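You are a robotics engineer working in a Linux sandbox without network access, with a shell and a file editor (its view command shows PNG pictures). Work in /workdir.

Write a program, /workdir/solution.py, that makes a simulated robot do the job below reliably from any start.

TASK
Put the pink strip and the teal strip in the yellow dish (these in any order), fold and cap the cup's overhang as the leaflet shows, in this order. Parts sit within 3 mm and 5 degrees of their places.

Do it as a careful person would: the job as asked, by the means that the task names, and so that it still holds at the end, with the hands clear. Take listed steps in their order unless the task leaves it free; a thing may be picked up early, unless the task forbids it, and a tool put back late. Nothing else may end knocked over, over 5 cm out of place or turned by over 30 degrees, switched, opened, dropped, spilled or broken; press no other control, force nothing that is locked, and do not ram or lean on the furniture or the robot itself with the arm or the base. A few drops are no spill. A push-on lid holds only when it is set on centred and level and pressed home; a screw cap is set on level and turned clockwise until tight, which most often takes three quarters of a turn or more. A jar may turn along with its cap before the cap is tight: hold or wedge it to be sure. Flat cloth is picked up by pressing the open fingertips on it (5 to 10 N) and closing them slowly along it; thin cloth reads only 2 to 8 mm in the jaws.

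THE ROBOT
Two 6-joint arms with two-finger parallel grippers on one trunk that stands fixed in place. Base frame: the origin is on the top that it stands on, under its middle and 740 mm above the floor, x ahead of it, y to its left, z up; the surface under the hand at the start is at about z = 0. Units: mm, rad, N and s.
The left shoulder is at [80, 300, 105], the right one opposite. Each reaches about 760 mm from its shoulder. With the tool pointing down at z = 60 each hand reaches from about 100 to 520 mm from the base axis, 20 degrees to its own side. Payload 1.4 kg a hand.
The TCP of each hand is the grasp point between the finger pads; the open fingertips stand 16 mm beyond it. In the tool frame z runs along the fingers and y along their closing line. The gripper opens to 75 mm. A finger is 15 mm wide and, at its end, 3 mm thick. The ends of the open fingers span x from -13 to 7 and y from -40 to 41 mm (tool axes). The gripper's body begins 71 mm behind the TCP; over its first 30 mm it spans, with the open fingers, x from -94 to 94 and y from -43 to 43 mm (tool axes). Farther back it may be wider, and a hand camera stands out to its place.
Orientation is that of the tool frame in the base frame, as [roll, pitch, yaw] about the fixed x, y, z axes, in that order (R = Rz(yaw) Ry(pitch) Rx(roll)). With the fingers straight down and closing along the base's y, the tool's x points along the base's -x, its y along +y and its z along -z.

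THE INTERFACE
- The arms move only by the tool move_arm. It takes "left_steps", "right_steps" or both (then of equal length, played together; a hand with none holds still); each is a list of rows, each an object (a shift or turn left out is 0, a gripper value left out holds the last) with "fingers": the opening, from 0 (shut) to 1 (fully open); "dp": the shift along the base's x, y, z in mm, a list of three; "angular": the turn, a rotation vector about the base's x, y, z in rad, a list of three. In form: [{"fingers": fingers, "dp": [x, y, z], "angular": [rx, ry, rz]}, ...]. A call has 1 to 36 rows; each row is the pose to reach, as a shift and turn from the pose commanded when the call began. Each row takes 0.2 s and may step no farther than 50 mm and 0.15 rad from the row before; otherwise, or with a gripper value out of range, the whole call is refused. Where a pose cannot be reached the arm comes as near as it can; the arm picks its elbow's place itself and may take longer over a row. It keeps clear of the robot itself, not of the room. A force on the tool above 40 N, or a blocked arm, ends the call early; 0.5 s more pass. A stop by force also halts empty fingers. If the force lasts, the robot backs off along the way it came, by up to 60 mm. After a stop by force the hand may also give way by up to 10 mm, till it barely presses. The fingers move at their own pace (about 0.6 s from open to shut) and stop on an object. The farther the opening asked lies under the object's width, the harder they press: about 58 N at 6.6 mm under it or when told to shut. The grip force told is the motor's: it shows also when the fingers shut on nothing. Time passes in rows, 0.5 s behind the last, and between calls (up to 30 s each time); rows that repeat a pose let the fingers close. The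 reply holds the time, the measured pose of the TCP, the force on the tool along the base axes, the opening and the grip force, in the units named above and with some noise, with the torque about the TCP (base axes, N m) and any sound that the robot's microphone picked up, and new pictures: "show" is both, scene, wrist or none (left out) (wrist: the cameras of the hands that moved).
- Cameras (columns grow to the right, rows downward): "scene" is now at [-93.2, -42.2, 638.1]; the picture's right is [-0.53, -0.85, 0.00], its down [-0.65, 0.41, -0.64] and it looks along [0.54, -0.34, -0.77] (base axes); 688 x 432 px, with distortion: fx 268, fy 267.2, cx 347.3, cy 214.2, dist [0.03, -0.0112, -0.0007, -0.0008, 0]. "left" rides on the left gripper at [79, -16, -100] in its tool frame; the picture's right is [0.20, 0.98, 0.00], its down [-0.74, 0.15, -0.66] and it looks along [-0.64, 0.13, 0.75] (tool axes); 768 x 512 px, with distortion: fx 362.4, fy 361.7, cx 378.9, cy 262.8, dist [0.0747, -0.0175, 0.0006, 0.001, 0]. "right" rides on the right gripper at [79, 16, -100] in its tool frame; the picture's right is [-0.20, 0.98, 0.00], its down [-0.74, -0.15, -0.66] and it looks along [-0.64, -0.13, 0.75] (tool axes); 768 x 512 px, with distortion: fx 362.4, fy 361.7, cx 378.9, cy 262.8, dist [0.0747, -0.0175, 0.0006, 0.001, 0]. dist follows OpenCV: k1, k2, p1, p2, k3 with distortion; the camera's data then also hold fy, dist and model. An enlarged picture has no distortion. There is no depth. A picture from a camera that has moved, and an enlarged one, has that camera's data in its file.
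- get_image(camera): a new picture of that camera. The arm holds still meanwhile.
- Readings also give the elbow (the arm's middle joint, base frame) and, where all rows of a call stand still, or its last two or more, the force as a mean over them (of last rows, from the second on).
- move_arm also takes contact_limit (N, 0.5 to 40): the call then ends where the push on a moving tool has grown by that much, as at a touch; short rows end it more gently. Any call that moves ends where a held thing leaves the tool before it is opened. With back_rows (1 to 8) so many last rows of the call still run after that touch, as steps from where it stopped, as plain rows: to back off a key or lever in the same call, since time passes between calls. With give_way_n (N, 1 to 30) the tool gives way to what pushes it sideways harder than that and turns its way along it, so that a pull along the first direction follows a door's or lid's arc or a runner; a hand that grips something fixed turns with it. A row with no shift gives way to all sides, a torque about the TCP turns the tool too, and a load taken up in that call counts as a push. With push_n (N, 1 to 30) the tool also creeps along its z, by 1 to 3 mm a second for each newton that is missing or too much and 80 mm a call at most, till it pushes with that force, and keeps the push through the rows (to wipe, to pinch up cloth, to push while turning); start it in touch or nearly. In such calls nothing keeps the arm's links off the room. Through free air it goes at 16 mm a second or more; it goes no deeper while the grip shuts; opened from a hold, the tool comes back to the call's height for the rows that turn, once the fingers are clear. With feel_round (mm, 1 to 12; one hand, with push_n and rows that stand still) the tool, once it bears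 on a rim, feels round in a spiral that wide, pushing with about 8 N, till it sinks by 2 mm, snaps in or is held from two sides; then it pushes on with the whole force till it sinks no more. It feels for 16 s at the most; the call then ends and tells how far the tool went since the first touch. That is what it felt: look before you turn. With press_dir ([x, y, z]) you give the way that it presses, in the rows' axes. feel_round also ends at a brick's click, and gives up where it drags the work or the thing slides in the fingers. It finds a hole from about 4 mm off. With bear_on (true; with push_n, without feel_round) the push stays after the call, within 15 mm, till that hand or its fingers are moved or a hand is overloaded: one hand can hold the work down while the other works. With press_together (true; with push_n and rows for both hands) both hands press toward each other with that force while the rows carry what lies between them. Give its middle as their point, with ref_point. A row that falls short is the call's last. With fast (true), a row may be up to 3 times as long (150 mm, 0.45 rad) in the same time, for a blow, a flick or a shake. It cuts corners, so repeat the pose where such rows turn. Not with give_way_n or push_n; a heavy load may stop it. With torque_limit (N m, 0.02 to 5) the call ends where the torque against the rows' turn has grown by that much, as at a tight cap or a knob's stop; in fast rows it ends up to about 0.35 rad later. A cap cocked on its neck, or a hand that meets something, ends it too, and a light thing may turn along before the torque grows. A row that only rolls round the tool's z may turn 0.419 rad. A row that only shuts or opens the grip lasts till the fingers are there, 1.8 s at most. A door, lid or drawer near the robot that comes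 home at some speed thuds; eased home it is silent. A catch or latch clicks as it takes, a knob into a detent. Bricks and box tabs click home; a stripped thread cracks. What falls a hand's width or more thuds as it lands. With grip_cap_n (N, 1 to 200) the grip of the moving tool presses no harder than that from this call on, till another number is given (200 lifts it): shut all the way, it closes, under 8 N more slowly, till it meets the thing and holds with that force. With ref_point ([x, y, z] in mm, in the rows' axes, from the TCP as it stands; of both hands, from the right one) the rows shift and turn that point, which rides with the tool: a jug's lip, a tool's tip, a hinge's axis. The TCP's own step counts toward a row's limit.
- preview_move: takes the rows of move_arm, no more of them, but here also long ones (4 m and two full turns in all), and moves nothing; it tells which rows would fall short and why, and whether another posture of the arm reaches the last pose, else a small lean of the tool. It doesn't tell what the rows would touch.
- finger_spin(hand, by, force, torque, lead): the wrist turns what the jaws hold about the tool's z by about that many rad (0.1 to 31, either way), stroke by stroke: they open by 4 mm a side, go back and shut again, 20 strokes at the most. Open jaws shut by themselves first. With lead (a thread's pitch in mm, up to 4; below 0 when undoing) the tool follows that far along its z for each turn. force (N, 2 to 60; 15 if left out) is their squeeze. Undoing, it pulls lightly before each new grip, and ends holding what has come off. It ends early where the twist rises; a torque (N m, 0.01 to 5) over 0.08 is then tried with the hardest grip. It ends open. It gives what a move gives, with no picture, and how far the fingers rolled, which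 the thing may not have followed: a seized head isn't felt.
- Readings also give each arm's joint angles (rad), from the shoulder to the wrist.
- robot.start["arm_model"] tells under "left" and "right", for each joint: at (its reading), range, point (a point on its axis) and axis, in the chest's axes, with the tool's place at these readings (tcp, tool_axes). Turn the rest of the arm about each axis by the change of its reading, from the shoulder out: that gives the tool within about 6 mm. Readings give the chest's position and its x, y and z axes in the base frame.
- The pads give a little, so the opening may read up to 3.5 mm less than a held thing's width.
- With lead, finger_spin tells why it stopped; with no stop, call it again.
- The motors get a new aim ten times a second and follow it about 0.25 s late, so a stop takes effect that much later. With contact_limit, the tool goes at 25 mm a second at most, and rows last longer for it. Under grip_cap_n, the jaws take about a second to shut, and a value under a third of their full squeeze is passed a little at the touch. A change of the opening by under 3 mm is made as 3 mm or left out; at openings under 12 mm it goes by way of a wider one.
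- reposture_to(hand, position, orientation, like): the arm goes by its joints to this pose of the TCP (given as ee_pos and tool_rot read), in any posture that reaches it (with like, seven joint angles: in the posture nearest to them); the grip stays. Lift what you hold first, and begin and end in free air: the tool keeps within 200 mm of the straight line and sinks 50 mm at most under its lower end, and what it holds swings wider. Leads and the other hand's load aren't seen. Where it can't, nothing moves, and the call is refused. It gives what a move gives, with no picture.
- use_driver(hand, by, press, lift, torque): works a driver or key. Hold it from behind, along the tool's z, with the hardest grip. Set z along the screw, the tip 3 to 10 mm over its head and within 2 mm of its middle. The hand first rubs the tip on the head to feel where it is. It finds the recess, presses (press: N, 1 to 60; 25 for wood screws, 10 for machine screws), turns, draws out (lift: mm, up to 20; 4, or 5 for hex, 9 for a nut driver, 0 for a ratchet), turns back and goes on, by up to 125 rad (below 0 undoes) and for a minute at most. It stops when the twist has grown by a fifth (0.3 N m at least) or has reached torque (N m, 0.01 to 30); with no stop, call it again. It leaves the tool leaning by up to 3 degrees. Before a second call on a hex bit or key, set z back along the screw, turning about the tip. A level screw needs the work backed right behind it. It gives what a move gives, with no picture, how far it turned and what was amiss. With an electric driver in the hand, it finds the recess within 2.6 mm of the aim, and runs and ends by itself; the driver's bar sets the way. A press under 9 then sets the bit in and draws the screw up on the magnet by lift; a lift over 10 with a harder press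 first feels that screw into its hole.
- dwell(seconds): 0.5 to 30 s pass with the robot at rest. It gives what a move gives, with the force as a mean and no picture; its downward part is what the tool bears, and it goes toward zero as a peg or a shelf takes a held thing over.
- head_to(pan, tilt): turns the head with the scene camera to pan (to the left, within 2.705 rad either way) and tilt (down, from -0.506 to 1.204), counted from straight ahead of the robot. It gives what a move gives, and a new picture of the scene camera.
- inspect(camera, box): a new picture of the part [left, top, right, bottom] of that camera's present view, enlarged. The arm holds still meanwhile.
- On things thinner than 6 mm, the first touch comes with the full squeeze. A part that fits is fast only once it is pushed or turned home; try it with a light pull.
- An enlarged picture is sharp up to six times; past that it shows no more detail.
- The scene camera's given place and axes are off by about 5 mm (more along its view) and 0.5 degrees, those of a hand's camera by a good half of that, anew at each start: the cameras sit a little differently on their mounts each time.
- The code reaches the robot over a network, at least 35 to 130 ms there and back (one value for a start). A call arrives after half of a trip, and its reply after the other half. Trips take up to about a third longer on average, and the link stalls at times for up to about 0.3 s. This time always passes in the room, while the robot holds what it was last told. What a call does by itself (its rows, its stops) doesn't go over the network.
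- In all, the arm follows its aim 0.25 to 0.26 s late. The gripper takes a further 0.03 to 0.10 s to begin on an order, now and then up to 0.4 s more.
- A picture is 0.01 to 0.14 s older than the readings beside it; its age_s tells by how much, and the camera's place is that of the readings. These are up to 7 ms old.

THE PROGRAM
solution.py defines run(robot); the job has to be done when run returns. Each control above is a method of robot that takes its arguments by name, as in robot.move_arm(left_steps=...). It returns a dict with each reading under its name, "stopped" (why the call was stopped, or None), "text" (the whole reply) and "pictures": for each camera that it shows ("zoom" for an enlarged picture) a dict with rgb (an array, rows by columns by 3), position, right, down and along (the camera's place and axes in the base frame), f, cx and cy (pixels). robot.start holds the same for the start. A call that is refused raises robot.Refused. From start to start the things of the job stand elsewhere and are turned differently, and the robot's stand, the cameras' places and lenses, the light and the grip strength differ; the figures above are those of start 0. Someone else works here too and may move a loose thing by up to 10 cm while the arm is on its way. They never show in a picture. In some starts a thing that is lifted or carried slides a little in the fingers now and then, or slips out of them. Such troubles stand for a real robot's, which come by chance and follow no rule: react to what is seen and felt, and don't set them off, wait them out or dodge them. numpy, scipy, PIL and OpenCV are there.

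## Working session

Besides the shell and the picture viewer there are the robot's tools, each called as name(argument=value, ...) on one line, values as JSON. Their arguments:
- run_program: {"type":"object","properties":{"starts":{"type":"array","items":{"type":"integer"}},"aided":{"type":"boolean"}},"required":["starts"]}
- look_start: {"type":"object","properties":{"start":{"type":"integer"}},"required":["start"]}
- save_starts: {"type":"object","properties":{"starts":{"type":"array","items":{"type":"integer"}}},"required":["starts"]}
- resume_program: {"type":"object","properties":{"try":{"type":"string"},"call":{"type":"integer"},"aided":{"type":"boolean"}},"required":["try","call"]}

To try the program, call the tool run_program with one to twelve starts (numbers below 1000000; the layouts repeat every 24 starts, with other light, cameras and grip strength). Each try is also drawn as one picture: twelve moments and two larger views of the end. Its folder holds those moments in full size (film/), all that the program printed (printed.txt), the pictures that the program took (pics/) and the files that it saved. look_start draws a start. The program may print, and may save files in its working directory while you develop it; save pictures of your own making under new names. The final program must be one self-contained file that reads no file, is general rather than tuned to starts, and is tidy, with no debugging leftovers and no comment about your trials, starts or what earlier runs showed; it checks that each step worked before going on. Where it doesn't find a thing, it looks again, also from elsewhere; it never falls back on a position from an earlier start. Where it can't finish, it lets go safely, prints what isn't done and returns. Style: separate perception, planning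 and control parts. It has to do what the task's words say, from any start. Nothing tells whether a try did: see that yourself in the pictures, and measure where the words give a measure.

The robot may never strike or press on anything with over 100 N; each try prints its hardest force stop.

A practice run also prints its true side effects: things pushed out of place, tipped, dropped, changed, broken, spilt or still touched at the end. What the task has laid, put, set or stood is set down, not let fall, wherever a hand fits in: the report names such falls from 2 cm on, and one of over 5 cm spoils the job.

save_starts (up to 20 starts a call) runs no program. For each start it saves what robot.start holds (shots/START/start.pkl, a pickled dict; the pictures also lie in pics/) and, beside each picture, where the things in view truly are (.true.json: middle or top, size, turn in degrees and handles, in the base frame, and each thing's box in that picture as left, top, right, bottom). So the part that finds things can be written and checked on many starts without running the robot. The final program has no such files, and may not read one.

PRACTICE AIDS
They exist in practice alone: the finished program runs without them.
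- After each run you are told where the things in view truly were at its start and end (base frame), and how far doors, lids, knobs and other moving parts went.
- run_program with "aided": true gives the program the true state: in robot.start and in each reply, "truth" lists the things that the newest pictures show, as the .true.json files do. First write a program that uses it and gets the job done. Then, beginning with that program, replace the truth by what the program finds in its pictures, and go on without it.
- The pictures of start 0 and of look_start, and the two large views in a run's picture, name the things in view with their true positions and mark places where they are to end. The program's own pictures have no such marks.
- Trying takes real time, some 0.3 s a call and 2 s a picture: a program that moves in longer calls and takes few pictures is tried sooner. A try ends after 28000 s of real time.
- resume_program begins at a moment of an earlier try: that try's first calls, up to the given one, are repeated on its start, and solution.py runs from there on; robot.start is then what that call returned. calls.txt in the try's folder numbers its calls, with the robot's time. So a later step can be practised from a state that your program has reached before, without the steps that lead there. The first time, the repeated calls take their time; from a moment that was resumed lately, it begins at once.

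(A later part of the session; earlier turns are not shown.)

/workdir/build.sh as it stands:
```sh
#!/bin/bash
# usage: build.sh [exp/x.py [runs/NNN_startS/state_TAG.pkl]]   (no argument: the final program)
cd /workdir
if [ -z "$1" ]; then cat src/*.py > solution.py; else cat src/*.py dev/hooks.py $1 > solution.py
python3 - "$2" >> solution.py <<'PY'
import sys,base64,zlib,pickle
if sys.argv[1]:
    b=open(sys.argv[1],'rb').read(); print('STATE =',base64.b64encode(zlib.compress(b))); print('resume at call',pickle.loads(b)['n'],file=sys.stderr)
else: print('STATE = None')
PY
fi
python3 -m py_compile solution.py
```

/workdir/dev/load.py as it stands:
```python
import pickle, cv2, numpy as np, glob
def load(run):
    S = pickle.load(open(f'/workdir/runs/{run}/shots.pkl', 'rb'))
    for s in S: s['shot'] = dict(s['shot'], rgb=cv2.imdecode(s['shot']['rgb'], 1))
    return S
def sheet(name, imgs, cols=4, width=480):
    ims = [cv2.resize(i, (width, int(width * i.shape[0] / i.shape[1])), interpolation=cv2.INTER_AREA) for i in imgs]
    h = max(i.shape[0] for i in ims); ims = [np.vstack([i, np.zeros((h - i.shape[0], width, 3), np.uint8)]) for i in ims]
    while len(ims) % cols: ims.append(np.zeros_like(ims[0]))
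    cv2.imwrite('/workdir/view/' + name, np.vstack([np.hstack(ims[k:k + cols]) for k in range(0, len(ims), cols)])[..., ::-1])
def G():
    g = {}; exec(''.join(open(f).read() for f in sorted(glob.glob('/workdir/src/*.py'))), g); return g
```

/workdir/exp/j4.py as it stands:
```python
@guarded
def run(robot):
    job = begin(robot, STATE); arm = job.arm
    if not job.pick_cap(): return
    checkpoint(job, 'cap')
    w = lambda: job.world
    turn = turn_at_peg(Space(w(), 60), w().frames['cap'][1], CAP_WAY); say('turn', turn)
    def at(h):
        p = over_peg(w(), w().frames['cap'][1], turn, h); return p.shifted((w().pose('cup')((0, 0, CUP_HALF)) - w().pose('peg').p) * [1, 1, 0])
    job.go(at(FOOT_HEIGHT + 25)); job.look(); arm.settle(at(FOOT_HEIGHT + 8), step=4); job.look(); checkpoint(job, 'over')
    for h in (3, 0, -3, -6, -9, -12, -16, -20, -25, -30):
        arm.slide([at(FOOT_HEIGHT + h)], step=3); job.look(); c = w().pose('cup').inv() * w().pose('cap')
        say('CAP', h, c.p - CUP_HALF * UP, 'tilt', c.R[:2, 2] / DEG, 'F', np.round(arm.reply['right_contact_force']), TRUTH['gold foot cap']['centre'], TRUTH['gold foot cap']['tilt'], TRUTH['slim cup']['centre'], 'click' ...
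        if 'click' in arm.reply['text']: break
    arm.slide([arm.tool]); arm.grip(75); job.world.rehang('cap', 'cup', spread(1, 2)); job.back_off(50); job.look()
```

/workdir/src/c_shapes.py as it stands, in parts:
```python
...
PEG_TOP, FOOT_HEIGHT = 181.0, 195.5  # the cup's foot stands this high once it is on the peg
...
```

```bash
cd /workdir && cat src/f_find.py dev/hooks.py
```

```text
# ================================================================ perception: finding and following things

TABLE_LOW, TABLE_HIGH = np.array([120.0, -390.0]), np.array([900.0, 20.0])  # where things are looked for
STANDS_AT = {"peg": 0.0, "rest": 0.0, "dish": BOARD_TOP, "cap": BOARD_TOP}
FIRST_SPREAD = {"peg": spread((60, 60, 0.1), 0.05), "rest": spread((60, 60, 0.1), (0.05, 0.05, 20)),
                "dish": spread((60, 60, 0.2), (0.1, 0.1, 20)), "cap": spread((60, 60, 2.5), (8, 8, 0))}
PRINT_SHAPE, PRINT_STEP, PATCH = (320, 170), 0.5, 28  # the cup's print is kept as a map with 0.5 mm a cell


def white_of(shot, camera):
    """The camera's colour cast, from the grey table top."""
    picture = Picture(shot, np.ones(3))
    spots = corners(np.arange(150, 650, 8), np.arange(-360, -100, 8), (0,))
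    pixels = picture.pixels(camera.inv()(spots))
    colours = picture.colours_at(pixels[picture.holds(picture.frame, pixels)])
    colours = colours[(colours.min(axis=1) > 60) & (colours.min(axis=1) > 0.7 * colours.max(axis=1))]
    return np.median(colours / colours.mean(axis=1, keepdims=True), axis=0) if len(colours) > 50 else np.ones(3)


def grown(mask, radius):
    return cv2.dilate(mask.astype(np.uint8), cv2.getStructuringElement(cv2.MORPH_ELLIPSE, (2 * radius + 1,) * 2)) > 0


def open_view(world, picture, name):
    """The pixels in which nothing known stands in front of a thing."""
    def depth(thing):
        return np.linalg.norm(np.vstack(world.seen_from_camera(thing)).mean(axis=0))

    region = picture.frame & ~picture.silhouette(world.seen_from_camera("tool"), 8)
    for other in world.things():
        if other not in world.chain(name) and (name in world.chain(other) or depth(other) < depth(name)):
            region &= ~picture.silhouette(world.seen_from_camera(other), 2 if other in STRIPS else 4)
    return region


def agreement(world, picture, name):
    """How much of a thing's expected outline is in view, and how well edges and colour bear it out."""
    shape, region = picture.silhouette(world.seen_from_camera(name)), open_view(world, picture, name)
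    rim = grown(shape, 1) & ~shape
    mask = picture.mask(name)
    border = grown(mask, 3) & grown(~mask, 2) | grown(picture.edges, 1)
    whole = cv2.arcLength(cv2.convexHull(picture.pixels(np.vstack(world.seen_from_camera(name))).astype(np.float32)), True)
    outlined = (rim & region & border).sum() / max((rim & region).sum(), 1)
    coloured = (shape & region & grown(mask, 1)).sum() / max((shape & region).sum(), 1)
    return (rim & region).sum() / max(whole, rim.sum(), 1), min(outlined, coloured * (3 if name == "cap" else 1.3))


def fitted_outlines(world, picture, outlines, widest, noise=0.75, start=None):
    """The belief that brings things' outlines onto the given pixels."""
    outlines = {name: pixels[::1 + len(pixels) // 300] for name, pixels in outlines.items() if len(pixels) > 3}

    def misfit(belief):
        return [np.concatenate(part) for part in zip(*(belief.outline_misfit(picture, *item) for item in outlines.items()))]

    return world.fitted(misfit, widest, noise, 25 * len(outlines), start) if outlines else world


def followed(world, picture, names, widest=40):
    """The belief after fitting things to the outlines of their colours, near where they are expected."""
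    fit = world
    for reach in (widest, 8):
        near = {name: open_view(fit, picture, name) & picture.silhouette(fit.seen_from_camera(name), reach) for name in names}
        fit = fitted_outlines(world, picture, {name: picture.outline(picture.mask(name), near[name]) for name in names}, reach, start=fit)
    for _ in range(2 * (names == ["cap"])):  # bare metal loses its colour towards its outline
        edges = picture.outline(picture.silhouette(fit.seen_from_camera("cap")), open_view(fit, picture, "cap"))
        fit = fitted_outlines(world, picture, {"cap": edges}, 4, 0.6, fit)
    return fit


def with_fingertips(world, picture):
    """The belief after finding the dark fingertips, which tell how the camera sits on the hand."""
    view = world.pose("camera").inv() * world.pose("tool")
    tips = [view(corners((-22, 14), (y - 12, y + 12), (-2, 24))) for y in (-world.opening / 2, world.opening / 2)]
    region, value = picture.silhouette(tips), picture.hsv[..., 2]
    dark = value < np.sqrt(np.prod(np.percentile(value[region], (10, 75))))
    return fitted_outlines(world, picture, {"tool": picture.outline(dark, region)}, 20, 0.5)


def on_level(picture, camera, pixels, height):
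    """Where pixels' rays meet a level plane."""
    rays = picture.rays(pixels) @ camera.R.T
    return camera.p + rays * (height - camera.p[2]) / np.minimum(rays[..., 2:], -1e-3)


def patches(mask):
    """The largest connected patches of a mask."""
    _, labels, stats, _ = cv2.connectedComponentsWithStats(mask.astype(np.uint8))
    areas = stats[1:, cv2.CC_STAT_AREA]
    return [labels == k + 1 for k in np.argsort(-areas)[:5] if areas[k] > 25]


def rest_by_strips(world, picture):
    """Where the rest stands, going by the strips on its cup: the teal one lies left of the pink one."""
    strips = [on_level(picture, world.pose("camera"), np.argwhere(patch)[:, ::-1], 75)[:, :2]
              for name in STRIPS for patch in patches(picture.mask(name))[:1]]
    if len(strips) < 2:
        return []
    pink, teal = (strip.mean(axis=0) for strip in strips)
    x, y = np.linalg.eigh(sum(np.cov(strip.T) for strip in strips))[1][:, 1]
    side = np.sign((teal - pink) @ [-y, x])
    return [Pose([*(pink + teal) / 2, 0], axis_turn(2, np.arctan2(side * y, side * x) - 0.04))]


def searched(world, picture, name):
    """Poses at which a thing's shape covers a patch of its colour, the best first."""
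    camera, riders = world.pose("camera"), world.riders(name)
    others = [other for other in world.things() if other not in (name, *riders, "rest", "dish")]
    hidden = picture.silhouette(sum((world.seen_from_camera(other) for other in others + ["tool"]), []), 4)
    region = (picture.frame & ~hidden)[::2, ::2]
    mask = picture.mask(name)[::2, ::2] & region
    turns = name in ("rest", "dish")

    def pose_of(x, y, yaw):
        return Pose((x, y, STANDS_AT[name]), axis_turn(2, yaw))

    def overlap(place, patch):
        view = camera.inv() * pose_of(*place)
        shape = picture.silhouette([view(piece) for piece in PIECES[name]], scale=0.5) & region
        wanted = patch | mask & shape
        if name == "rest" and "cup" in riders:
            shape &= ~picture.silhouette([(view * CUP_ON_REST)(PIECES["cup"][0])], scale=0.5)
        return (shape & wanted).sum() / max((shape | wanted).sum(), 1)

    def climb(place, patch):
        best = overlap(place, patch)
        for size in (24, 12, 6, 3):
            moves = np.diag([size, size, size / 100])[:3 if turns else 2]
            for _ in range(8):
                score, step = max(((overlap(place + move, patch), move) for move in (*moves, *-moves)), key=lambda pair: pair[0])
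                if score <= best:
                    break
                best, place = score, place + step
        return best, pose_of(*place[:2], (place[2] + np.pi / 2) % np.pi - np.pi / 2)

    found = []
    for patch in patches(mask):
        height = STANDS_AT[name] + np.vstack(PIECES[name])[:, 2].mean()
        spot = on_level(picture, camera, 2 * np.argwhere(patch).mean(axis=0)[::-1], height)
        if on_table(spot) and unit(camera.p - spot)[2] > 0.2:
            found += [climb(np.r_[spot[:2], yaw], patch) for yaw in (degrees(-60, 60, 40) if turns else [0.0])]
    return [pose for score, pose in sorted(found, key=lambda pair: -pair[0]) if score > 0.55]


def on_table(point):
    return np.all(point[:2] > TABLE_LOW) and np.all(point[:2] < TABLE_HIGH)


def found_anew(world, picture, name):
    """The belief after finding a thing anywhere in the picture; None if it does not show."""
    if name == "rest" and name not in world.frames:
        poses = rest_by_strips(world, picture)
    else:
        poses = searched(world, picture, name)[:4]
        if name == "rest" and set(STRIPS) <= set(world.riders(name)):
            poses = rest_by_strips(world, picture) + poses
    for pose in poses:
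        fit = world.copy()
        fit.place(name, None, pose, FIRST_SPREAD[name])
        if name == "rest" and name not in world.frames:
            fit.place("cup", "rest", CUP_ON_REST, spread((0.3, 0.3, 1.5), (0.2, 0.2, 3)))
            for strip in STRIPS:
                fit.place(strip, "cup", STRIP_SHAPES[strip].on_cup, spread(0.5, 0.7))
        family = [strip for strip in STRIPS if name == "rest" and strip in fit.riders(name)] + [name]
        fit = followed(fit, picture, family, 30 if len(family) > 1 else 14)
        checks = [agreement(fit, picture, member) for member in family]
        least_shown = 0.22 if name == "rest" else 0.55
        if on_table(fit.pose(name).p) and all(shown > least_shown and share > 0.72 for shown, share in checks):
            return fit
    return None


def cup_surface(rows, columns):
    """Points on the cup's side, from their places in its unrolled print."""
    angle = (np.asarray(columns) - PRINT_SHAPE[1] / 2) * PRINT_STEP / CUP_RADIUS
    return np.stack([CUP_RADIUS * np.cos(angle), CUP_RADIUS * np.sin(angle), (rows - PRINT_SHAPE[0] / 2) * PRINT_STEP], axis=-1)


def unrolled(world, picture):
    """The pattern on the cup's side, laid flat, and where the picture shows it well."""
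    view, surface = world.pose("camera").inv() * world.pose("cup"), cup_surface(*np.indices(PRINT_SHAPE))
    points = view(surface)
    facing = -(unit(points) * ((surface * [1, 1, 0]) @ view.R.T)).sum(axis=-1) / CUP_RADIUS
    pixels = picture.pixels(points)
    shown = (facing > 0.3) & (points[..., 2] < 450 * facing) & picture.holds(open_view(world, picture, "cup"), pixels)
    weight = shown[..., None] * np.ones(3, np.float32)
    shades = cv2.GaussianBlur(np.log(picture.colours_at(pixels) + 12), (0, 0), 1)
    ground = cv2.GaussianBlur(shades * weight, (0, 0), 7) / (cv2.GaussianBlur(weight, (0, 0), 7) + 1e-4)
    return np.clip(shades - ground, -0.4, 0.3) * weight, shown


def peak_of(scores):
    """Where a row of scores is highest, to a part of a step."""
    k = int(np.clip(np.argmax(scores), 1, len(scores) - 2))
    a, b, c = scores[k - 1:k + 2]
    return k + np.clip((c - a) / max(4 * b - 2 * a - 2 * c, 1e-9), -1, 1)


def print_marks(world, picture, reach):
    """Marks of the cup's remembered print, the pixels at which they show, and how many were in view."""
    (pattern, known), (current, shown) = world.cup_print, unrolled(world, picture)
    current = np.pad(current, ((reach, reach), (reach, reach), (0, 0)))
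    places, shifts, tried = [], [], 0
    for row, column in itertools.product(range(0, PRINT_SHAPE[0] - PATCH, 16), range(0, PRINT_SHAPE[1] - PATCH, 14)):
        patch = np.s_[row:row + PATCH, column:column + PATCH]
        if known[patch].mean() > 0.75 and shown[patch].mean() > 0.9 and pattern[patch].std() > 0.06:
            tried += 1
            window = current[row:row + PATCH + 2 * reach, column:column + PATCH + 2 * reach]
            scores = cv2.matchTemplate(window, pattern[patch], cv2.TM_CCOEFF_NORMED)
            if scores.max() > 0.6:
                places.append(np.array([row, column]) + (PATCH - 1) / 2)
                shifts.append([peak_of(scores.max(axis=1)) - reach, peak_of(scores.max(axis=0)) - reach])
    places, shifts = np.reshape(places, (-1, 2)), np.reshape(shifts, (-1, 2))
    view = world.pose("camera").inv() * world.pose("cup")
    return cup_surface(*places.T), picture.pixels(view(cup_surface(*(places + shifts).T))), tried


def cup_sides(world, picture):
    """Points on the cup's two straight edges, found within a few pixels of where they are expected."""
    view, region = world.pose("camera").inv() * world.pose("cup"), open_view(world, picture, "cup")
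    eye, steps, found = view.inv().p, np.arange(-4.5, 4.6, 0.5), []
    for side, z in itertools.product((-1, 1), np.arange(-78, 70, 13)):
        angle = np.arctan2(eye[1], eye[0]) + side * np.arccos(CUP_RADIUS / max(np.hypot(*eye[:2]), CUP_RADIUS))
        line = picture.pixels(view(CUP_RADIUS * heading(angle) + np.outer(z + np.arange(0, 13, 0.5), UP)))
        if picture.holds(region, line).all():
            across = unit(line[-1] - line[0])[::-1] * [1, -1]
            colours = picture.colours_at(line[:, None] + steps[:, None] * across)
            strength = np.linalg.norm(np.median(colours[:, 3:] - colours[:, :-3], axis=0), axis=1)
            if strength.max() > 7 and 0 < strength.argmax() < len(strength) - 1:
                found.append(line.mean(axis=0) + (steps[0] + 0.5 * (peak_of(strength) + 1.5)) * across)
    return np.reshape(found, (-1, 2))


def with_cup(world, picture):
    """The belief after fitting the cup to its print and its sides, how many marks were in view and how many agree."""
    tried = agreeing = 0
    if world.cup_print is not None:
        fit = world
        for reach in (36, 16, 5):
            marks, pixels, tried = print_marks(fit, picture, reach)
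            if len(marks) < 5:
                return world, tried, 0
            fit = world.fitted(lambda belief: belief.mark_misfit(picture, "cup", marks, pixels), 90, 1.2, 25, fit)
        agreeing = (np.abs(fit.mark_misfit(picture, "cup", marks, pixels)[0]).reshape(-1, 2).max(axis=1) < 2.5).sum()
        if agreeing < max(5, 0.3 * tried):
            return world, tried, 0
        world = fit
    return fitted_outlines(world, picture, {"cup": cup_sides(world, picture)}, 5, 0.6), tried, agreeing


def remember_print(world, picture):
    """Add what the picture shows of the cup's print to what is known of it."""
    pattern, shown = unrolled(world, picture)
    if world.cup_print is not None:
        old, known = world.cup_print
        pattern, shown = np.where(known[..., None], old, pattern), shown | known
    if shown.mean() > 0.15:
        world.cup_print = pattern, shown


def observed(world, picture, wanted=None):
    """The belief after a picture, the things that it showed, and those that were not where expected.

    Things that are unknown, missing or wanted are searched in the whole picture.
    """
    seen, missed = set(), set()
    for name in ("peg", "dish", "rest", "cap", *STRIPS):
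        if name in world.frames and agreement(world, picture, name)[0] > 0.15:
            fit = followed(world, picture, [name])
            shown, share = agreement(fit, picture, name)
            if share > 0.65:
                world = fit
                seen.add(name)
            elif shown > (0.22 if name == "rest" else 0.4):
                missed.add(name)
        sought = name in missed or name not in world.frames or name == wanted and name not in seen
        if sought and name in STANDS_AT and name not in world.riders("tool"):
            fit = found_anew(world, picture, name)
            if fit is not None:
                world = fit
                seen.add(name)
                missed.discard(name)
    if "cup" in world.frames:
        world, tried, agreeing = with_cup(world, picture)
        if agreeing:
            seen.add("cup")
        elif tried > 12:
            missed.add("cup")
        if agreeing or world.cup_print is None and seen >= {"rest", *STRIPS}:
            remember_print(world, picture)
    return world, seen, missed

# ---- dev hooks
import pickle, time, traceback
LOG = open('log.txt', 'w'); SHOTS = []; TRUTH = {}
def say(*a): print(*a, file=LOG, flush=True)
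np.set_printoptions(precision=1, suppress=True, linewidth=200)
NAMES = {'rest': 'wooden cup rest', 'peg': 'purple cup peg', 'dish': 'yellow dish', 'cap': 'gold foot cap', 'cup': 'slim cup'}
def plain(w): return dict(w.__dict__, frames={k: (a, p.p, p.R) for k, (a, p) in w.frames.items()}, reading=(w.reading.p, w.reading.R), cov=w.cov.copy())
def unplain(d):
    w = object.__new__(World); w.__dict__.update(d, frames={k: (a, Pose(p, R)) for k, (a, p, R) in d['frames'].items()}, reading=Pose(*d['reading'])); return w
class Spy:
    def __init__(s, robot, n=0):
        s.robot = robot; s.start = robot.start; s.Refused = robot.Refused; s.n = n; s.last = robot.start; s.keep(robot.start)
    def keep(s, r):
        if 'right_ee_pos' in r: s.last = r
        for t in r.get('truth', []): TRUTH[t['name']] = t
        if 'right' in r.get('pictures', {}):
            SHOTS.append(dict(n=s.n, shot=r['pictures']['right'], reply={k: v for k, v in s.last.items() if k != 'pictures'}, truth=dict(TRUTH), seen=[t['name'] for t in r.get('truth', [])]))
    def __getattr__(s, name):
        f = getattr(s.robot, name)
        def call(**kw):
            r = f(**kw); s.n += 1; s.keep(r)
            extra = [l for l in r['text'].splitlines() if not l.startswith(('left_', 'right_', 'chest', 'time_s', 'head pan', 'right joints allow'))]
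            if name == 'move_arm' and JOB: a = JOB[0].arm.aim; row = kw['right_steps'][-1]; c = Pose(a.p + row['dp'], rot(row['angular']) @ a.R); rd = reading_of(r); qc = joints_for(c); extra.insert(0, 'off %s' % (rd.p - c.p) + (' dq %s' % ((joints_for(rd) - qc) / DEG * 10).round().astype(int) if qc is not None and joints_for(rd) is not None else ''))
            if name != 'get_image': say('      #%d t%.0f r%d p %s w %.1f/%.0f F %s %s' % (s.n, r['time_s'], len(kw.get('right_steps', [])), np.array(r['right_ee_pos']), r['right_gripper_width'], r['right_gripper_force'], np.array(r['right_contact_force']).round(), ' | '.join(extra)[:200]))
            return r
        return call
def save_shots():
    for s in SHOTS:
        s['shot'] = dict(s['shot'], rgb=cv2.imencode('.jpg', s['shot']['rgb'], [1, 98, cv2.IMWRITE_JPEG_SAMPLING_FACTOR, cv2.IMWRITE_JPEG_SAMPLING_FACTOR_444])[1])
    pickle.dump(SHOTS, open('shots.pkl', 'wb'))
_observed = observed
def observed(world, picture, wanted=None):
    before = plain(world); w, seen, missed = _observed(world, picture, wanted); k = len(SHOTS) - 1
    SHOTS[k]['before'] = before; SHOTS[k]['after'] = plain(w); SHOTS[k]['white'] = JOB[0].white; o = ''
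    for n in w.things():
        if n in seen:
            if n in world.frames:
                a, b = (x.pose('tool').inv() * x.pose(n) for x in (world, w)); d, t = a.gap(b); o += ' %s(%.1f,%.1f)' % (n, d, t / DEG)
            else: o += ' %s(new)' % n
            if n in NAMES and NAMES[n] in SHOTS[k]['seen']: o += str((w.pose(n)((0, 0, 6 * (n == 'cap'))) - TRUTH[NAMES[n]]['centre'])[:3 if n in ('cap', 'cup') else 2].round())
    say('    pic %d #%d%s %s' % (k, SHOTS[k]['n'], o, 'MISSED %s' % missed if missed else ''))
    return w, seen, missed
JOB = []; DEPTH = [0]
def traced(cls, name):
    f = getattr(cls, name)
    def g(s, *a, **k):
        say(' ' * DEPTH[0] + '>', name, *[x for x in a if isinstance(x, (str, int, float))]); DEPTH[0] += 1
        try: r = f(s, *a, **k)
        finally: DEPTH[0] -= 1
        if r is False: say(' ' * DEPTH[0] + '<', name, 'False')
        return r
    setattr(cls, name, g)
for _n, _f in list(vars(Job).items()):
    if callable(_f) and _n not in ('__init__', 'look', 'view'): traced(Job, _n)
def checkpoint(job, tag):
    a = job.arm; say('CHECKPOINT', tag, a.robot.n)
    pickle.dump(dict(n=a.robot.n, world=plain(job.world), aim=(a.aim.p, a.aim.R), lead=(a.lead.p, a.lead.R), white=job.white, reply={k: v for k, v in a.reply.items() if k != 'pictures'},
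                     extra={k: v for k, v in vars(job).items() if k not in ('arm', 'white', 'picture')}), open('state_%s.pkl' % tag, 'wb'))
def begin(robot, blob=None):
    if blob is None: job = Job(Spy(robot))
    else:
        import base64, zlib
        d = pickle.loads(zlib.decompress(base64.b64decode(blob))); job = object.__new__(Job); a = job.arm = object.__new__(Arm); job.white = d['white']; job.__dict__.update(d['extra'])
        a.robot = Spy(robot, d['n']); a.robot.last = d['reply']; a.world = unplain(d['world']); a.aim = Pose(*d['aim']); a.lead = Pose(*d['lead']); a.clicks = 0; a.reply = d['reply']
    JOB[:] = [job]; return job
def guarded(f):
    def run(robot):
        try: f(robot)
        except Exception: say(traceback.format_exc()); print('EXC', traceback.format_exc()[-300:])
        finally: save_shots()
    return run
```

```bash
cd /workdir && sed -i '/job.fold_tabs(); checkpoint/d' exp/j4.py && ./build.sh exp/j4.py runs/021_start0/state_tabs.pkl; cat dev/show.py dev/zoom.py dev/redo.py dev/layouts.py dev/ed.py
```

```text
import sys; sys.path.insert(0,'/workdir/dev')
from pe import *
def unplain(d):
    w = object.__new__(World); w.__dict__.update(d, frames={k: (a, Pose(p, R)) for k, (a, p, R) in d['frames'].items()}, reading=Pose(*d['reading'])); return w
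def get(S,k,which='after'):
    s=S[k]; return unplain(s[which]),Picture(s['shot'],s['white'])
if __name__=='__main__':
    # show.py RUN cols k...   (k: index, 'b' suffix = before, 'r' = raw)
    S=load(sys.argv[1]); cols=int(sys.argv[2]); ims=[]
    for a in sys.argv[3:]:
        k=int(a.rstrip('br'))
        if 'after' not in S[k] or a.endswith('r'): im=S[k]['shot']['rgb'].copy()
        else: im=draw(*get(S,k,'before' if a.endswith('b') else 'after'))
        cv2.putText(im,a,(8,30),0,1,(255,255,0),2); ims.append(im)
    sheet('s.png',ims,cols,min(768,1600//cols))
import sys; sys.path.insert(0,'/workdir/dev')
from show import *
# zoom.py RUN name cols k...   draws the thing (green), its colour outline (cyan dots)
S=load(sys.argv[1]); name=sys.argv[2]; ims=[]
for a in sys.argv[4:]:
    w,pic=get(S,int(a.rstrip('b')),'before' if a.endswith('b') else 'after'); px=pic.pixels(np.vstack(w.seen_from_camera(name))); c=(px.min(0)+px.max(0))/2; r=max((px.max(0)-px.min(0))*[.65,1.0]); r=min(r,380)
    out=pic.outline(pic.mask(name),open_view(w,pic,name)) if name in COLOURS else []
    pic.rgb=255*(pic.rgb/255)**.7; im=draw(w,pic,[name],3)
    for p in out: cv2.circle(im,tuple(((p+.5)*3).astype(int)),2,(0,255,255),-1)
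    M=np.array([[400/(3*r),0,400-c[0]*400/r],[0,400/(3*r),260-c[1]*400/r]]); im=cv2.warpAffine(im,M,(800,520),flags=cv2.INTER_AREA); cv2.putText(im,a,(8,30),0,1,(255,255,0),2); ims.append(im)
cols=int(sys.argv[3]); sheet('s.png',ims,cols,min(800,1600//cols))
"""redo.py RUN [k0 k1]: replays the logged pictures through the present perception, from the logged belief at k0"""
import sys; sys.path.insert(0,'/workdir/dev')
from show import *
def redo(run,k0=None,k1=None,quiet=False):
    S=load(run); ks=[k for k in range(len(S)) if 'before' in S[k] and (k0 is None or k0<=k<=k1)]; w=None; res={}
    for k in ks:
        b,pic=get(S,k,'before')
        if w is None or set(b.frames)-set(w.frames) or any(b.frames[n][0]!=w.frames[n][0] for n in b.frames) or set(w.frames)-set(b.frames)&{'pink','teal'}: w=b
        else: w.follow(b.motors,b.reading,b.opening)
        w0=w; w,seen,missed=observed(w,pic); o=''
        for n in w.things():
            sh,ag=agreement(w,pic,n) if n!='cup' else (1,1)
            if n in seen or n in missed:
                d,t=(w0.pose('tool').inv()*w0.pose(n)).gap(w.pose('tool').inv()*w.pose(n)) if n in w0.frames else (-1,0)
                o+=' %s%s(%.1f,%.1f|%d,%d)'%('!'*(n in missed),n,d,t/DEG,sh*100,ag*100)
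                if n=='cap': o+='z%.1f t%.1f'%(w.pose(n).p[2],np.arccos(w.pose(n).R[2,2])/DEG)
        if not quiet: print(k,o)
        res[k]=(w.copy(),pic,seen,missed)
    return S,res
if __name__=='__main__': redo(sys.argv[1],*map(int,sys.argv[2:]))
import sys; sys.path.insert(0,'/workdir/dev')
from pe import *
import json,time
def truth_of(s):
    T = {}
    for f in glob.glob(f'/workdir/shots/{s}/pics/*.true.json'):
        t = json.load(open(f)); t = t if isinstance(t, list) else t.get('things', t)
        T.update({k['name']: k for k in t})
    if s==7: T['yellow dish']=dict(centre=[730,-130,23],yaw=-10)
    if s==12: T['yellow dish']=dict(centre=[680,-125,23],yaw=-5)
    return T
def layout(n):
    T=truth_of(n); st=pickle.load(open(f'/workdir/shots/{n}/start.pkl','rb')); w=world0(dict(shot=st['pictures']['right'],reply=st))
    flat=lambda n,z: Pose([*T[NAMES[n]]['centre'][:2],z],axis_turn(2,T[NAMES[n]]['yaw']*DEG)); t=np.zeros(6)
    w.place('rest',None,flat('rest',0),t); w.place('cup','rest',CUP_ON_REST,t)
    for s in STRIPS: w.place(s,'cup',STRIP_SHAPES[s].on_cup,t)
    w.place('peg',None,flat('peg',0),t); w.place('dish',None,flat('dish',8),t); w.place('cap',None,flat('cap',8),t)
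    return w
def put(w,pose):
    q=joints_for(pose); m=q-w.error(q); w.motors=m; w.reading=tool_at(m)
def I(v): return np.round(v).astype(int)
def sub(p,*pairs):
    p='/workdir/'+p; s=open(p).read()
    for a,b in pairs:
        assert s.count(a)>=1,(p,a); s=s.replace(a,b)
    open(p,'w').write(s)
def cut(p,a,b,new):
    p='/workdir/'+p; s=open(p).read(); i=s.index(a); j=s.index(b,i) if b else len(s); open(p,'w').write(s[:i]+new+s[j:])resume at call 116
```

resume_program(try="021_start0", call=116, aided=true)

```text
start 0: the program ran to its end; ended at 290 s after 40 calls; force stops 0; side effects: none; picture: runs/022_start0/film.png
truly, at the start (base frame, mm): pink strip middle [234.0, -199.0, 84.0], turned -21.0 degrees; dish top [731.0, -146.0, 12.0], turned -2.0 degrees; teal strip middle [250.0, -170.0, 82.0], turned 173.0 degrees; purple cup peg middle [489.0, -107.0, 91.0], turned 68.0 degrees; slim cup middle [235.0, -185.0, 50.0], turned -104.0 degrees; gold foot cap middle [670.0, -292.0, 14.0], turned 56.0 degrees; leaflet middle [484.0, 127.0, 133.0], turned 11.0 degrees; wooden cup rest middle [240.0, -187.0, 23.0], turned -14.0 degrees; small pine board middle [729.0, -192.0, 4.0], turned -2.0 degrees; yellow dish middle [731.0, -146.0, 23.0], turned -2.0 degrees
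truly, at the end (base frame, mm): pink strip middle [736.0, -145.0, 15.0], turned -32.0 degrees; dish top [731.0, -146.0, 12.0], turned -2.0 degrees; teal strip middle [707.0, -143.0, 26.0], turned 44.0 degrees; purple cup peg middle [489.0, -107.0, 91.0], turned 68.0 degrees; slim cup middle [490.0, -106.0, 113.0], turned -67.0 degrees; gold foot cap middle [490.0, -106.0, 195.0], turned 80.0 degrees; leaflet middle [484.0, 127.0, 133.0], turned 11.0 degrees; wooden cup rest middle [240.0, -187.0, 23.0], turned -14.0 degrees; yellow dish middle [731.0, -146.0, 23.0], turned -2.0 degrees; small pine board middle [729.0, -192.0, 4.0], turned -2.0 degrees
truly, parts that move: fourth vinyl tab turns from 90 (shut) to 0 (open) degrees: -4 at the start, -4 to 90 on the way, 90 at the end; fifth vinyl tab turns from 90 (shut) to 0 (open) degrees: -4 at the start, -4 to 90 on the way, 90 at the end; third vinyl tab turns from 90 (shut) to 0 (open) degrees: -4 at the start, -4 to 90 on the way, 90 at the end; sixth vinyl tab turns from 90 (shut) to 0 (open) degrees: -4 at the start, -4 to 90 on the way, 90 at the end; seventh vinyl tab turns from 90 (shut) to 0 (open) degrees: -4 at the start, -4 to 90 on the way, 90 at the end; eighth vinyl tab turns from 90 (shut) to 0 (open) degrees: -4 at the start, -4 to 90 on the way, 89.8 at the end; second vinyl tab turns from 90 (shut) to 0 (open) degrees: 90 at the start, 90 to 90 on the way, 90 at the end; first vinyl tab turns from 90 (shut) to 0 (open) degrees: 90 at the start, 90 to 90 on the way, 90 at the end
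```

```bash
cd /workdir && cat runs/022_start0/log.txt | cut -c1-230
```

```text
> pick_cap
 > examine cap 240
  > go
      #117 t239 r28 p [ 612.3 -303.1  123.4] w 0.0/40 F [ 2. -1.  1.] off [-1.3  0.5 -0.4] dq [ 1 -7 14 -7  2 -1]
    pic 1 #118 dish(4.1,0.4)[ -5. -13.] cap(3.3,0.5)[ -4. -12.  -1.] 
 > reach cap 72
  > go 72
      #119 t244 r18 p [ 643.6 -294.7   64.6] w 71.7/0 F [ 6. -0.  1.] off [-1.4  0.6 -1.2] dq [ 0 -2  6 -1 -1  1]
    pic 2 #120 dish(3.6,0.7)[ -5. -13.] cap(4.0,0.5)[ -3. -12.  -2.] 
      #121 t246 r2 p [ 643.1 -292.9   65.2] w 71.7/0 F [ 6. -0.  1.] off [-0.3  0.  -1.7] dq [ 0 -1  5 -4 -1  0]
    pic 3 #122 dish(1.1,0.2)[ -5. -13.] cap(0.8,0.2)[ -3. -12.  -2.] 
      #123 t248 r5 p [ 656.7 -293.3   49.9] w 71.7/0 F [-6. -1. -1.] off [ 0.2 -0.   1. ] dq [ 0  2 -6  5 -2 -1]
    pic 4 #124 dish(1.1,0.2)[ -5. -13.] cap(0.9,0.2)[ -3. -12.  -2.] 
      #125 t250 r5 p [ 667.3 -293.6   33.2] w 71.7/0 F [-7. -0. -1.] off [0.9 0.1 0.4] dq [ 0 -1  2 -4 -2 -1]
      #126 t252 r4 p [ 667.4 -294.5   33.2] w 57.9/23 F [5. 0. 3.] off [ 1.  -0.8  0.4] dq [-1  0  1 -3 -1 -1]
      #127 t254 r6 p [ 670.  -293.8   71.6] w 57.9/23 F [-11.   0.  -2.] off [-1.1  0.8 -0.6] dq [ 1 -2  3  0  1  0]
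    pic 5 #128 dish(2.3,0.2)[ -5. -13.] cap(0.6,0.2)[ -4. -14.  -2.] 
CHECKPOINT cap 128
turn 0.0
> go
      #129 t261 r22 p [ 483.3 -105.6  246.3] w 57.9/23 F [-6. -3. -6.] off [-0.  -0.3  1.6] dq [ 0  3 -9  6  1  0]
    pic 6 #130 dish(2.1,0.2)[ -5. -13.] cap(0.0,0.1)[ -0. -10.  -1.] cup(2.0,0.0)[-3. -9.  0.] 
      #131 t264 r6 p [ 484.1 -105.7  226.5] w 57.9/23 F [4. 1. 2.] off [ 0.7 -0.7 -1. ] dq [ 0  4 -5  4  4 -1]
    pic 7 #132 dish(1.1,0.2)[ -5. -13.] cap(0.0,0.0)[-1. -9. -0.] cup(0.7,0.3)[-3. -9.  0.] 
CHECKPOINT over 132
      #133 t266 r3 p [ 484.2 -106.4  221.8] w 57.9/23 F [3. 3. 2.] off [ 0.2 -1.  -1.6] dq [ 1  2 -1  3  5 -2]
    pic 8 #134 dish(2.2,0.3)[ -5. -13.] cap(0.0,0.0)[-1. -9. -1.] cup(1.2,0.4)[-3. -9.  0.] 
CAP 3 [ 0.8 -0.3  1.5] tilt [-0.3 -0.5] F [3. 3. 2.] [488.0, -106.0, 204.0] 1 [490.0, -106.0, 113.0] 
      #135 t268 r3 p [ 485.1 -107.2  218.9] w 57.9/23 F [-1.  0. -1.] off [ 0.3 -0.8 -1.3] dq [ 0  0  2 -1  3 -4]
    pic 9 #136 dish(0.7,0.1)[ -5. -13.] cap(0.0,0.0)[ -2. -10.  -0.] cup(0.7,0.1)[-3. -9.  0.] 
CAP 0 [ 0.5  0.7 -0.7] tilt [-0.  -0.3] F [-1.  0. -1.] [489.0, -106.0, 201.0] 1 [490.0, -106.0, 113.0] 
      #137 t271 r3 p [ 485.5 -107.2  215.8] w 57.9/23 F [4. 2. 0.] off [ 0.5 -0.9 -0.7] dq [ 0  3 -3  3  2 -4]
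    pic 10 #138 dish(0.9,0.1)[ -5. -13.] cap(0.0,0.0)[ -2. -10.   1.] cup(0.7,0.2)[-3. -9.  0.] 
CAP -3 [ 0.7  0.5 -3.8] tilt [-0.2 -0.3] F [4. 2. 0.] [489.0, -106.0, 197.0] 1 [490.0, -106.0, 113.0] 
      #139 t273 r3 p [ 486.  -107.2  213.8] w 57.9/23 F [4. 1. 5.] off [ 0.4 -0.8  0.3] dq [-1  0  0  0  1 -4]
    pic 11 #140 dish(1.6,0.1)[ -5. -13.] cap(0.0,0.0)[ -3. -10.   1.] cup(1.0,0.2)[-3. -9.  0.] 
CAP -6 [ 0.2  0.4 -4.9] tilt [ 0.3 -0.2] F [4. 1. 5.] [490.0, -106.0, 196.0] 0 [490.0, -106.0, 113.0] 
      #141 t275 r3 p [ 485.9 -106.9  212.7] w 57.9/22 F [1. 1. 7.] off [ 0.1 -0.3  3.2] dq [ 1 -6  3 -5  2 -3]
    pic 12 #142 dish(1.3,0.1)[ -5. -13.] cap(0.0,0.0)[-2. -9.  1.] cup(0.9,0.2)[-3. -9.  0.] 
CAP -9 [-0.1  0.3 -5.1] tilt [ 0.9 -0.2] F [1. 1. 7.] [490.0, -106.0, 196.0] 1 [490.0, -106.0, 113.0] 
      #143 t277 r3 p [ 486.4 -106.7  212. ] w 57.9/23 F [-7. -2.  3.] off [ 0.7 -0.3  6.4] dq [ 0 -4 -6  1  1 -1]
    pic 13 #144 dish(0.9,0.1)[ -5. -13.] cap(0.0,0.0)[-2. -9.  0.] cup(0.5,0.2)[-3. -9.  0.] 
CAP -12 [-0.5  0.2 -5.4] tilt [ 1.1 -0.2] F [-7. -2.  3.] [490.0, -106.0, 196.0] 1 [490.0, -106.0, 113.0] 
      #145 t279 r3 p [ 485.4 -105.6  210.2] w 57.9/23 F [-3. -1. 14.] off [-0.4  0.8  9. ] dq [ 2 -6 -9  3  3  0] | heard: snap
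    pic 14 #146 dish(1.7,0.1)[ -5. -12.] cap(0.0,0.0)[-3. -9.  0.] cup(1.4,0.1)[-3. -9.  0.] 
CAP -16 [ 0.1 -0.  -6.5] tilt [ 1.3 -0.2] F [-3. -1. 14.] [490.0, -106.0, 195.0] 0 [490.0, -106.0, 113.0] 
      #147 t281 r3 p [ 485.4 -105.2  209.2] w 57.9/23 F [-6. -4. 18.] off [-0.1  0.1 12.7] dq [  1  -8 -13   5   1  -2]
    pic 15 #148 dish(1.9,0.2)[ -5. -12.] cap(0.1,0.0)[-2. -9. -0.] cup(1.1,0.2)[-3. -9.  1.] 
CAP -20 [-0.2 -0.  -6.7] tilt [ 1.8 -0.2] F [-6. -4. 18.] [490.0, -106.0, 195.0] 0 [490.0, -106.0, 112.0] 
      #149 t283 r3 p [ 485.9 -105.7  206.6] w 57.9/23 F [-8. -4. 20.] off [ 0.6 -0.7 15.9] dq [  0 -12 -12   3   3  -1]
    pic 16 #150 dish(3.8,0.3)[ -5. -12.] cap(0.1,0.0)[-2. -9. -1.] cup(2.3,0.3)[-3. -9.  1.] 
CAP -25 [-0.9  0.1 -7.3] tilt [ 2.6 -0.2] F [-8. -4. 20.] [490.0, -106.0, 195.0] 0 [490.0, -106.0, 112.0] 
      #151 t285 r4 p [ 486.9 -105.4  202.5] w 57.9/23 F [-9. -4. 22.] off [ 1.6  0.2 18.8] dq [  0 -17  -7  -6   2  -1]
    pic 17 #152 dish(4.9,0.5)[ -5. -13.] cap(0.0,0.0)[-0. -9. -2.] cup(3.0,0.4)[-3. -9.  0.] 
CAP -30 [-2.8  0.4 -9. ] tilt [ 3.5 -0.3] F [-9. -4. 22.] [490.0, -106.0, 195.0] 0 [490.0, -106.0, 113.0] 
      #153 t286 r3 p [ 485.7 -106.1  209.7] w 57.9/23 F [-3. -1. 12.] off [-1.  -0.9  7.3] dq [ 0 -7 -4  3  1 -1]
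      #154 t288 r4 p [ 486.  -105.2  204.5] w 75.0/0 F [-1. -1.  1.] off [-0.7 -0.   2.1] dq [ 1 -4  2 -1  2 -1]
> back_off 50
      #155 t290 r6 p [ 459.  -115.6  242.4] w 75.0/0 F [ 0. -0. -1.] off [ 0.8  0.9 -1.5] dq [ 1  5 -5  3  2  1]
    pic 18 #156 dish(9.9,0.9)[ -5. -12.] cap(6.7,2.2)[-2. -9.  0.] cup(6.1,0.9)[-3. -9.  0.] 
```

View /workdir/runs/022_start0/film.png

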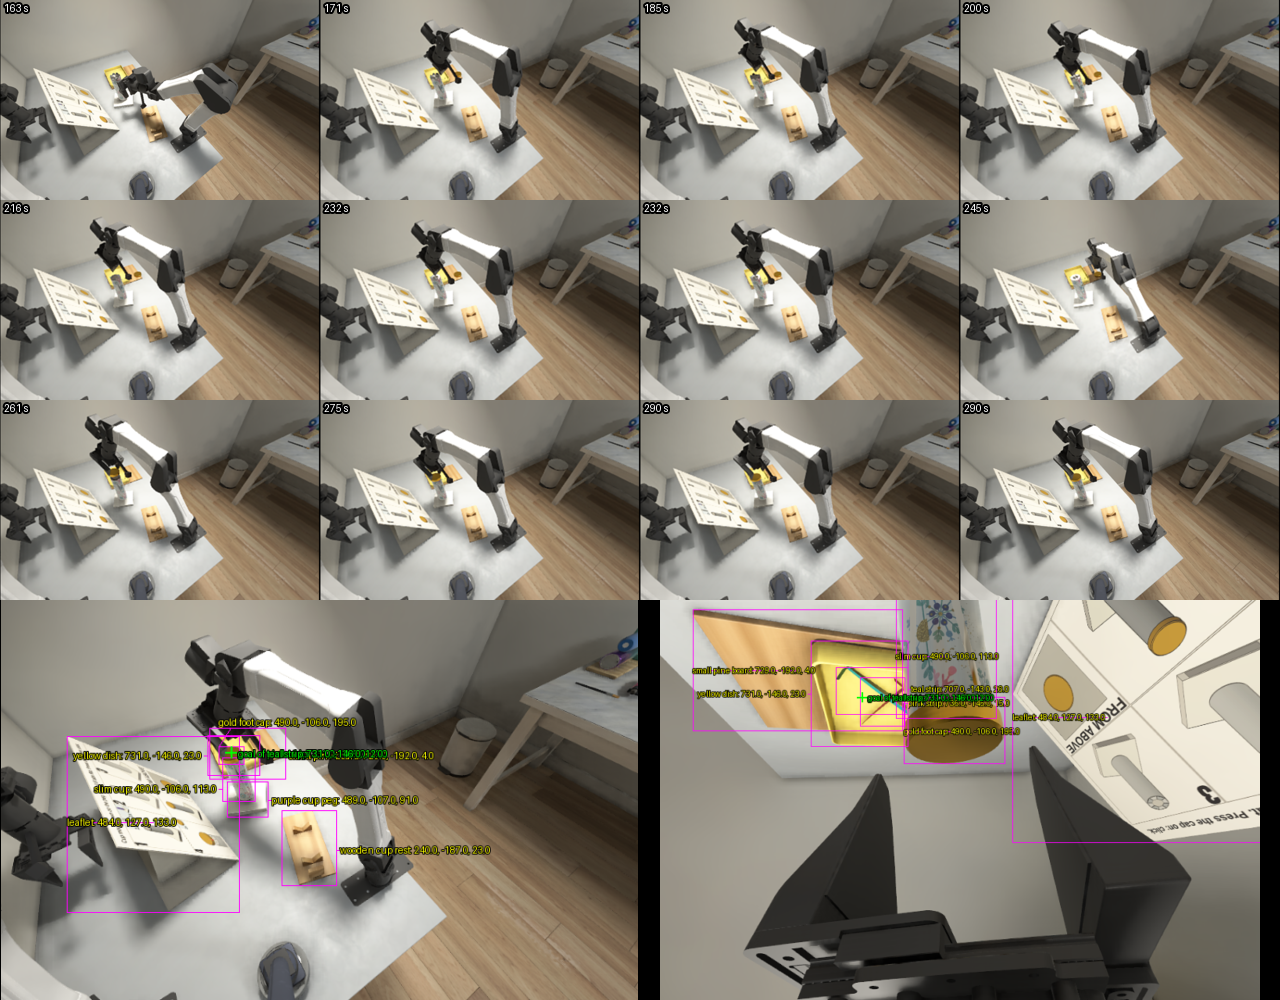

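```bash
cd /workdir
grep -h " w 0\.[0-9]" runs/01[6-9]*/log.txt runs/02*/log.txt | sed 's/.* w \([0-9.]*\/[0-9]*\).*/\1/' | sort | uniq -c; grep -n "CHECKPOINT\|click" runs/021_start0/log.txt | cut -c1-160; cat exp/j1.py; cat dev/pe.py
```

```text
      4 0.0/39
     43 0.0/40
      5 0.0/43
     30 0.0/44
     16 0.6/58
      2 0.6/59
      1 0.9/58
6:      #94 t177 r24 p [ 474.8 -118.4  237.1] w 0.0/40 F [-4. -2. -2.] off [0.5 0.4 0.1] dq [ 0 -1  2 -3  0  0] | heard: click
9:      #97 t185 r25 p [ 498.3 -120.2  235.8] w 0.0/39 F [-4. -2. -5.] off [-0.3 -0.8 -0.3] dq [ 0 -5  8 -6  3 -2] | heard: click
12:      #100 t192 r24 p [496.2 -94.5 236.6] w 0.0/40 F [-2. -1. -2.] off [-0.8 -0.1 -0.1] dq [ 1 -5  9 -6  2  1] | heard: click
15:      #103 t200 r25 p [470.1 -93.4 238. ] w 0.0/40 F [-2. -1. -3.] off [-0.7  0.9  0.3] dq [ 1 -3  5 -4  1  4] | heard: click
18:      #106 t209 r25 p [ 485.6 -123.4  237.8] w 0.0/40 F [-3. -0. -2.] off [0.5 0.1 0.8] dq [ 0  0 -1 -1  1 -3] | heard: click
21:      #109 t216 r25 p [ 501.7 -105.5  238.6] w 0.0/40 F [-3. -2. -3.] off [0.2 0.1 1.7] dq [ 0 -2  0 -2 -1 -3] | heard: click
24:      #112 t224 r25 p [482.5 -87.6 238.4] w 0.0/39 F [-4. -1. -2.] off [0.1 1.5 1.1] dq [ 1  2 -5  2 -2  2] | heard: click
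27:      #115 t232 r25 p [ 466.7 -106.2  238.5] w 0.0/40 F [-3. -1. -2.] off [-0.3  0.6  1. ] dq [ 1  0 -1  1  2  3] | heard: click
29:CHECKPOINT tabs 116
@guarded
def run(robot):
    job = begin(robot, STATE)
    job.survey(); checkpoint(job, 'survey')
    for name in STRIPS:
        job.move_strip(name); checkpoint(job, name)
    job.pick_cup(); checkpoint(job, 'held')
    if job.put_cup():
        checkpoint(job, 'peg')
        job.fold_tabs(); checkpoint(job, 'tabs')
import sys; sys.path.insert(0,'/workdir/dev')
from load import *
g=G(); globals().update(g)
np.set_printoptions(precision=1, suppress=True, linewidth=200)
NAMES={'rest':'wooden cup rest','peg':'purple cup peg','dish':'yellow dish','cap':'gold foot cap','cup':'slim cup'}
def world0(s):
    sh=s['shot']; axes=Rotation.from_matrix(np.array([sh['right'],sh['down'],sh['along']]).T).as_matrix()
    w=World(reading_of(s['reply']).inv()*Pose(sh['position'],axes)); feed(w,s); return w
def feed(w,s):
    r=s['reply']; w.follow(np.array(r['right_joint angles'])[[0,1,3,4,5,6]],reading_of(r),r['right_gripper_width'])
def draw(w,pic,names=None,k=1):
    im=np.clip(pic.rgb,0,255).astype(np.uint8).copy()
    if k!=1: im=cv2.resize(im,None,fx=k,fy=k,interpolation=cv2.INTER_CUBIC)
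    for n in names or ['tool']+w.things():
        ps=w.seen_from_camera(n); m=np.zeros(im.shape[:2],np.uint8)
        for p in ps:
            if p[:,2].max()>10: cv2.fillConvexPoly(m,cv2.convexHull((((pic.pixels(p)+.5)*k-.5)*8).astype(np.int32)),1,shift=3)
        cv2.drawContours(im,cv2.findContours(m,cv2.RETR_LIST,cv2.CHAIN_APPROX_NONE)[0],-1,(255,0,0) if n in('tool','teal') else (0,255,0) if n!='cup' else (0,0,255),1)
    return im
```

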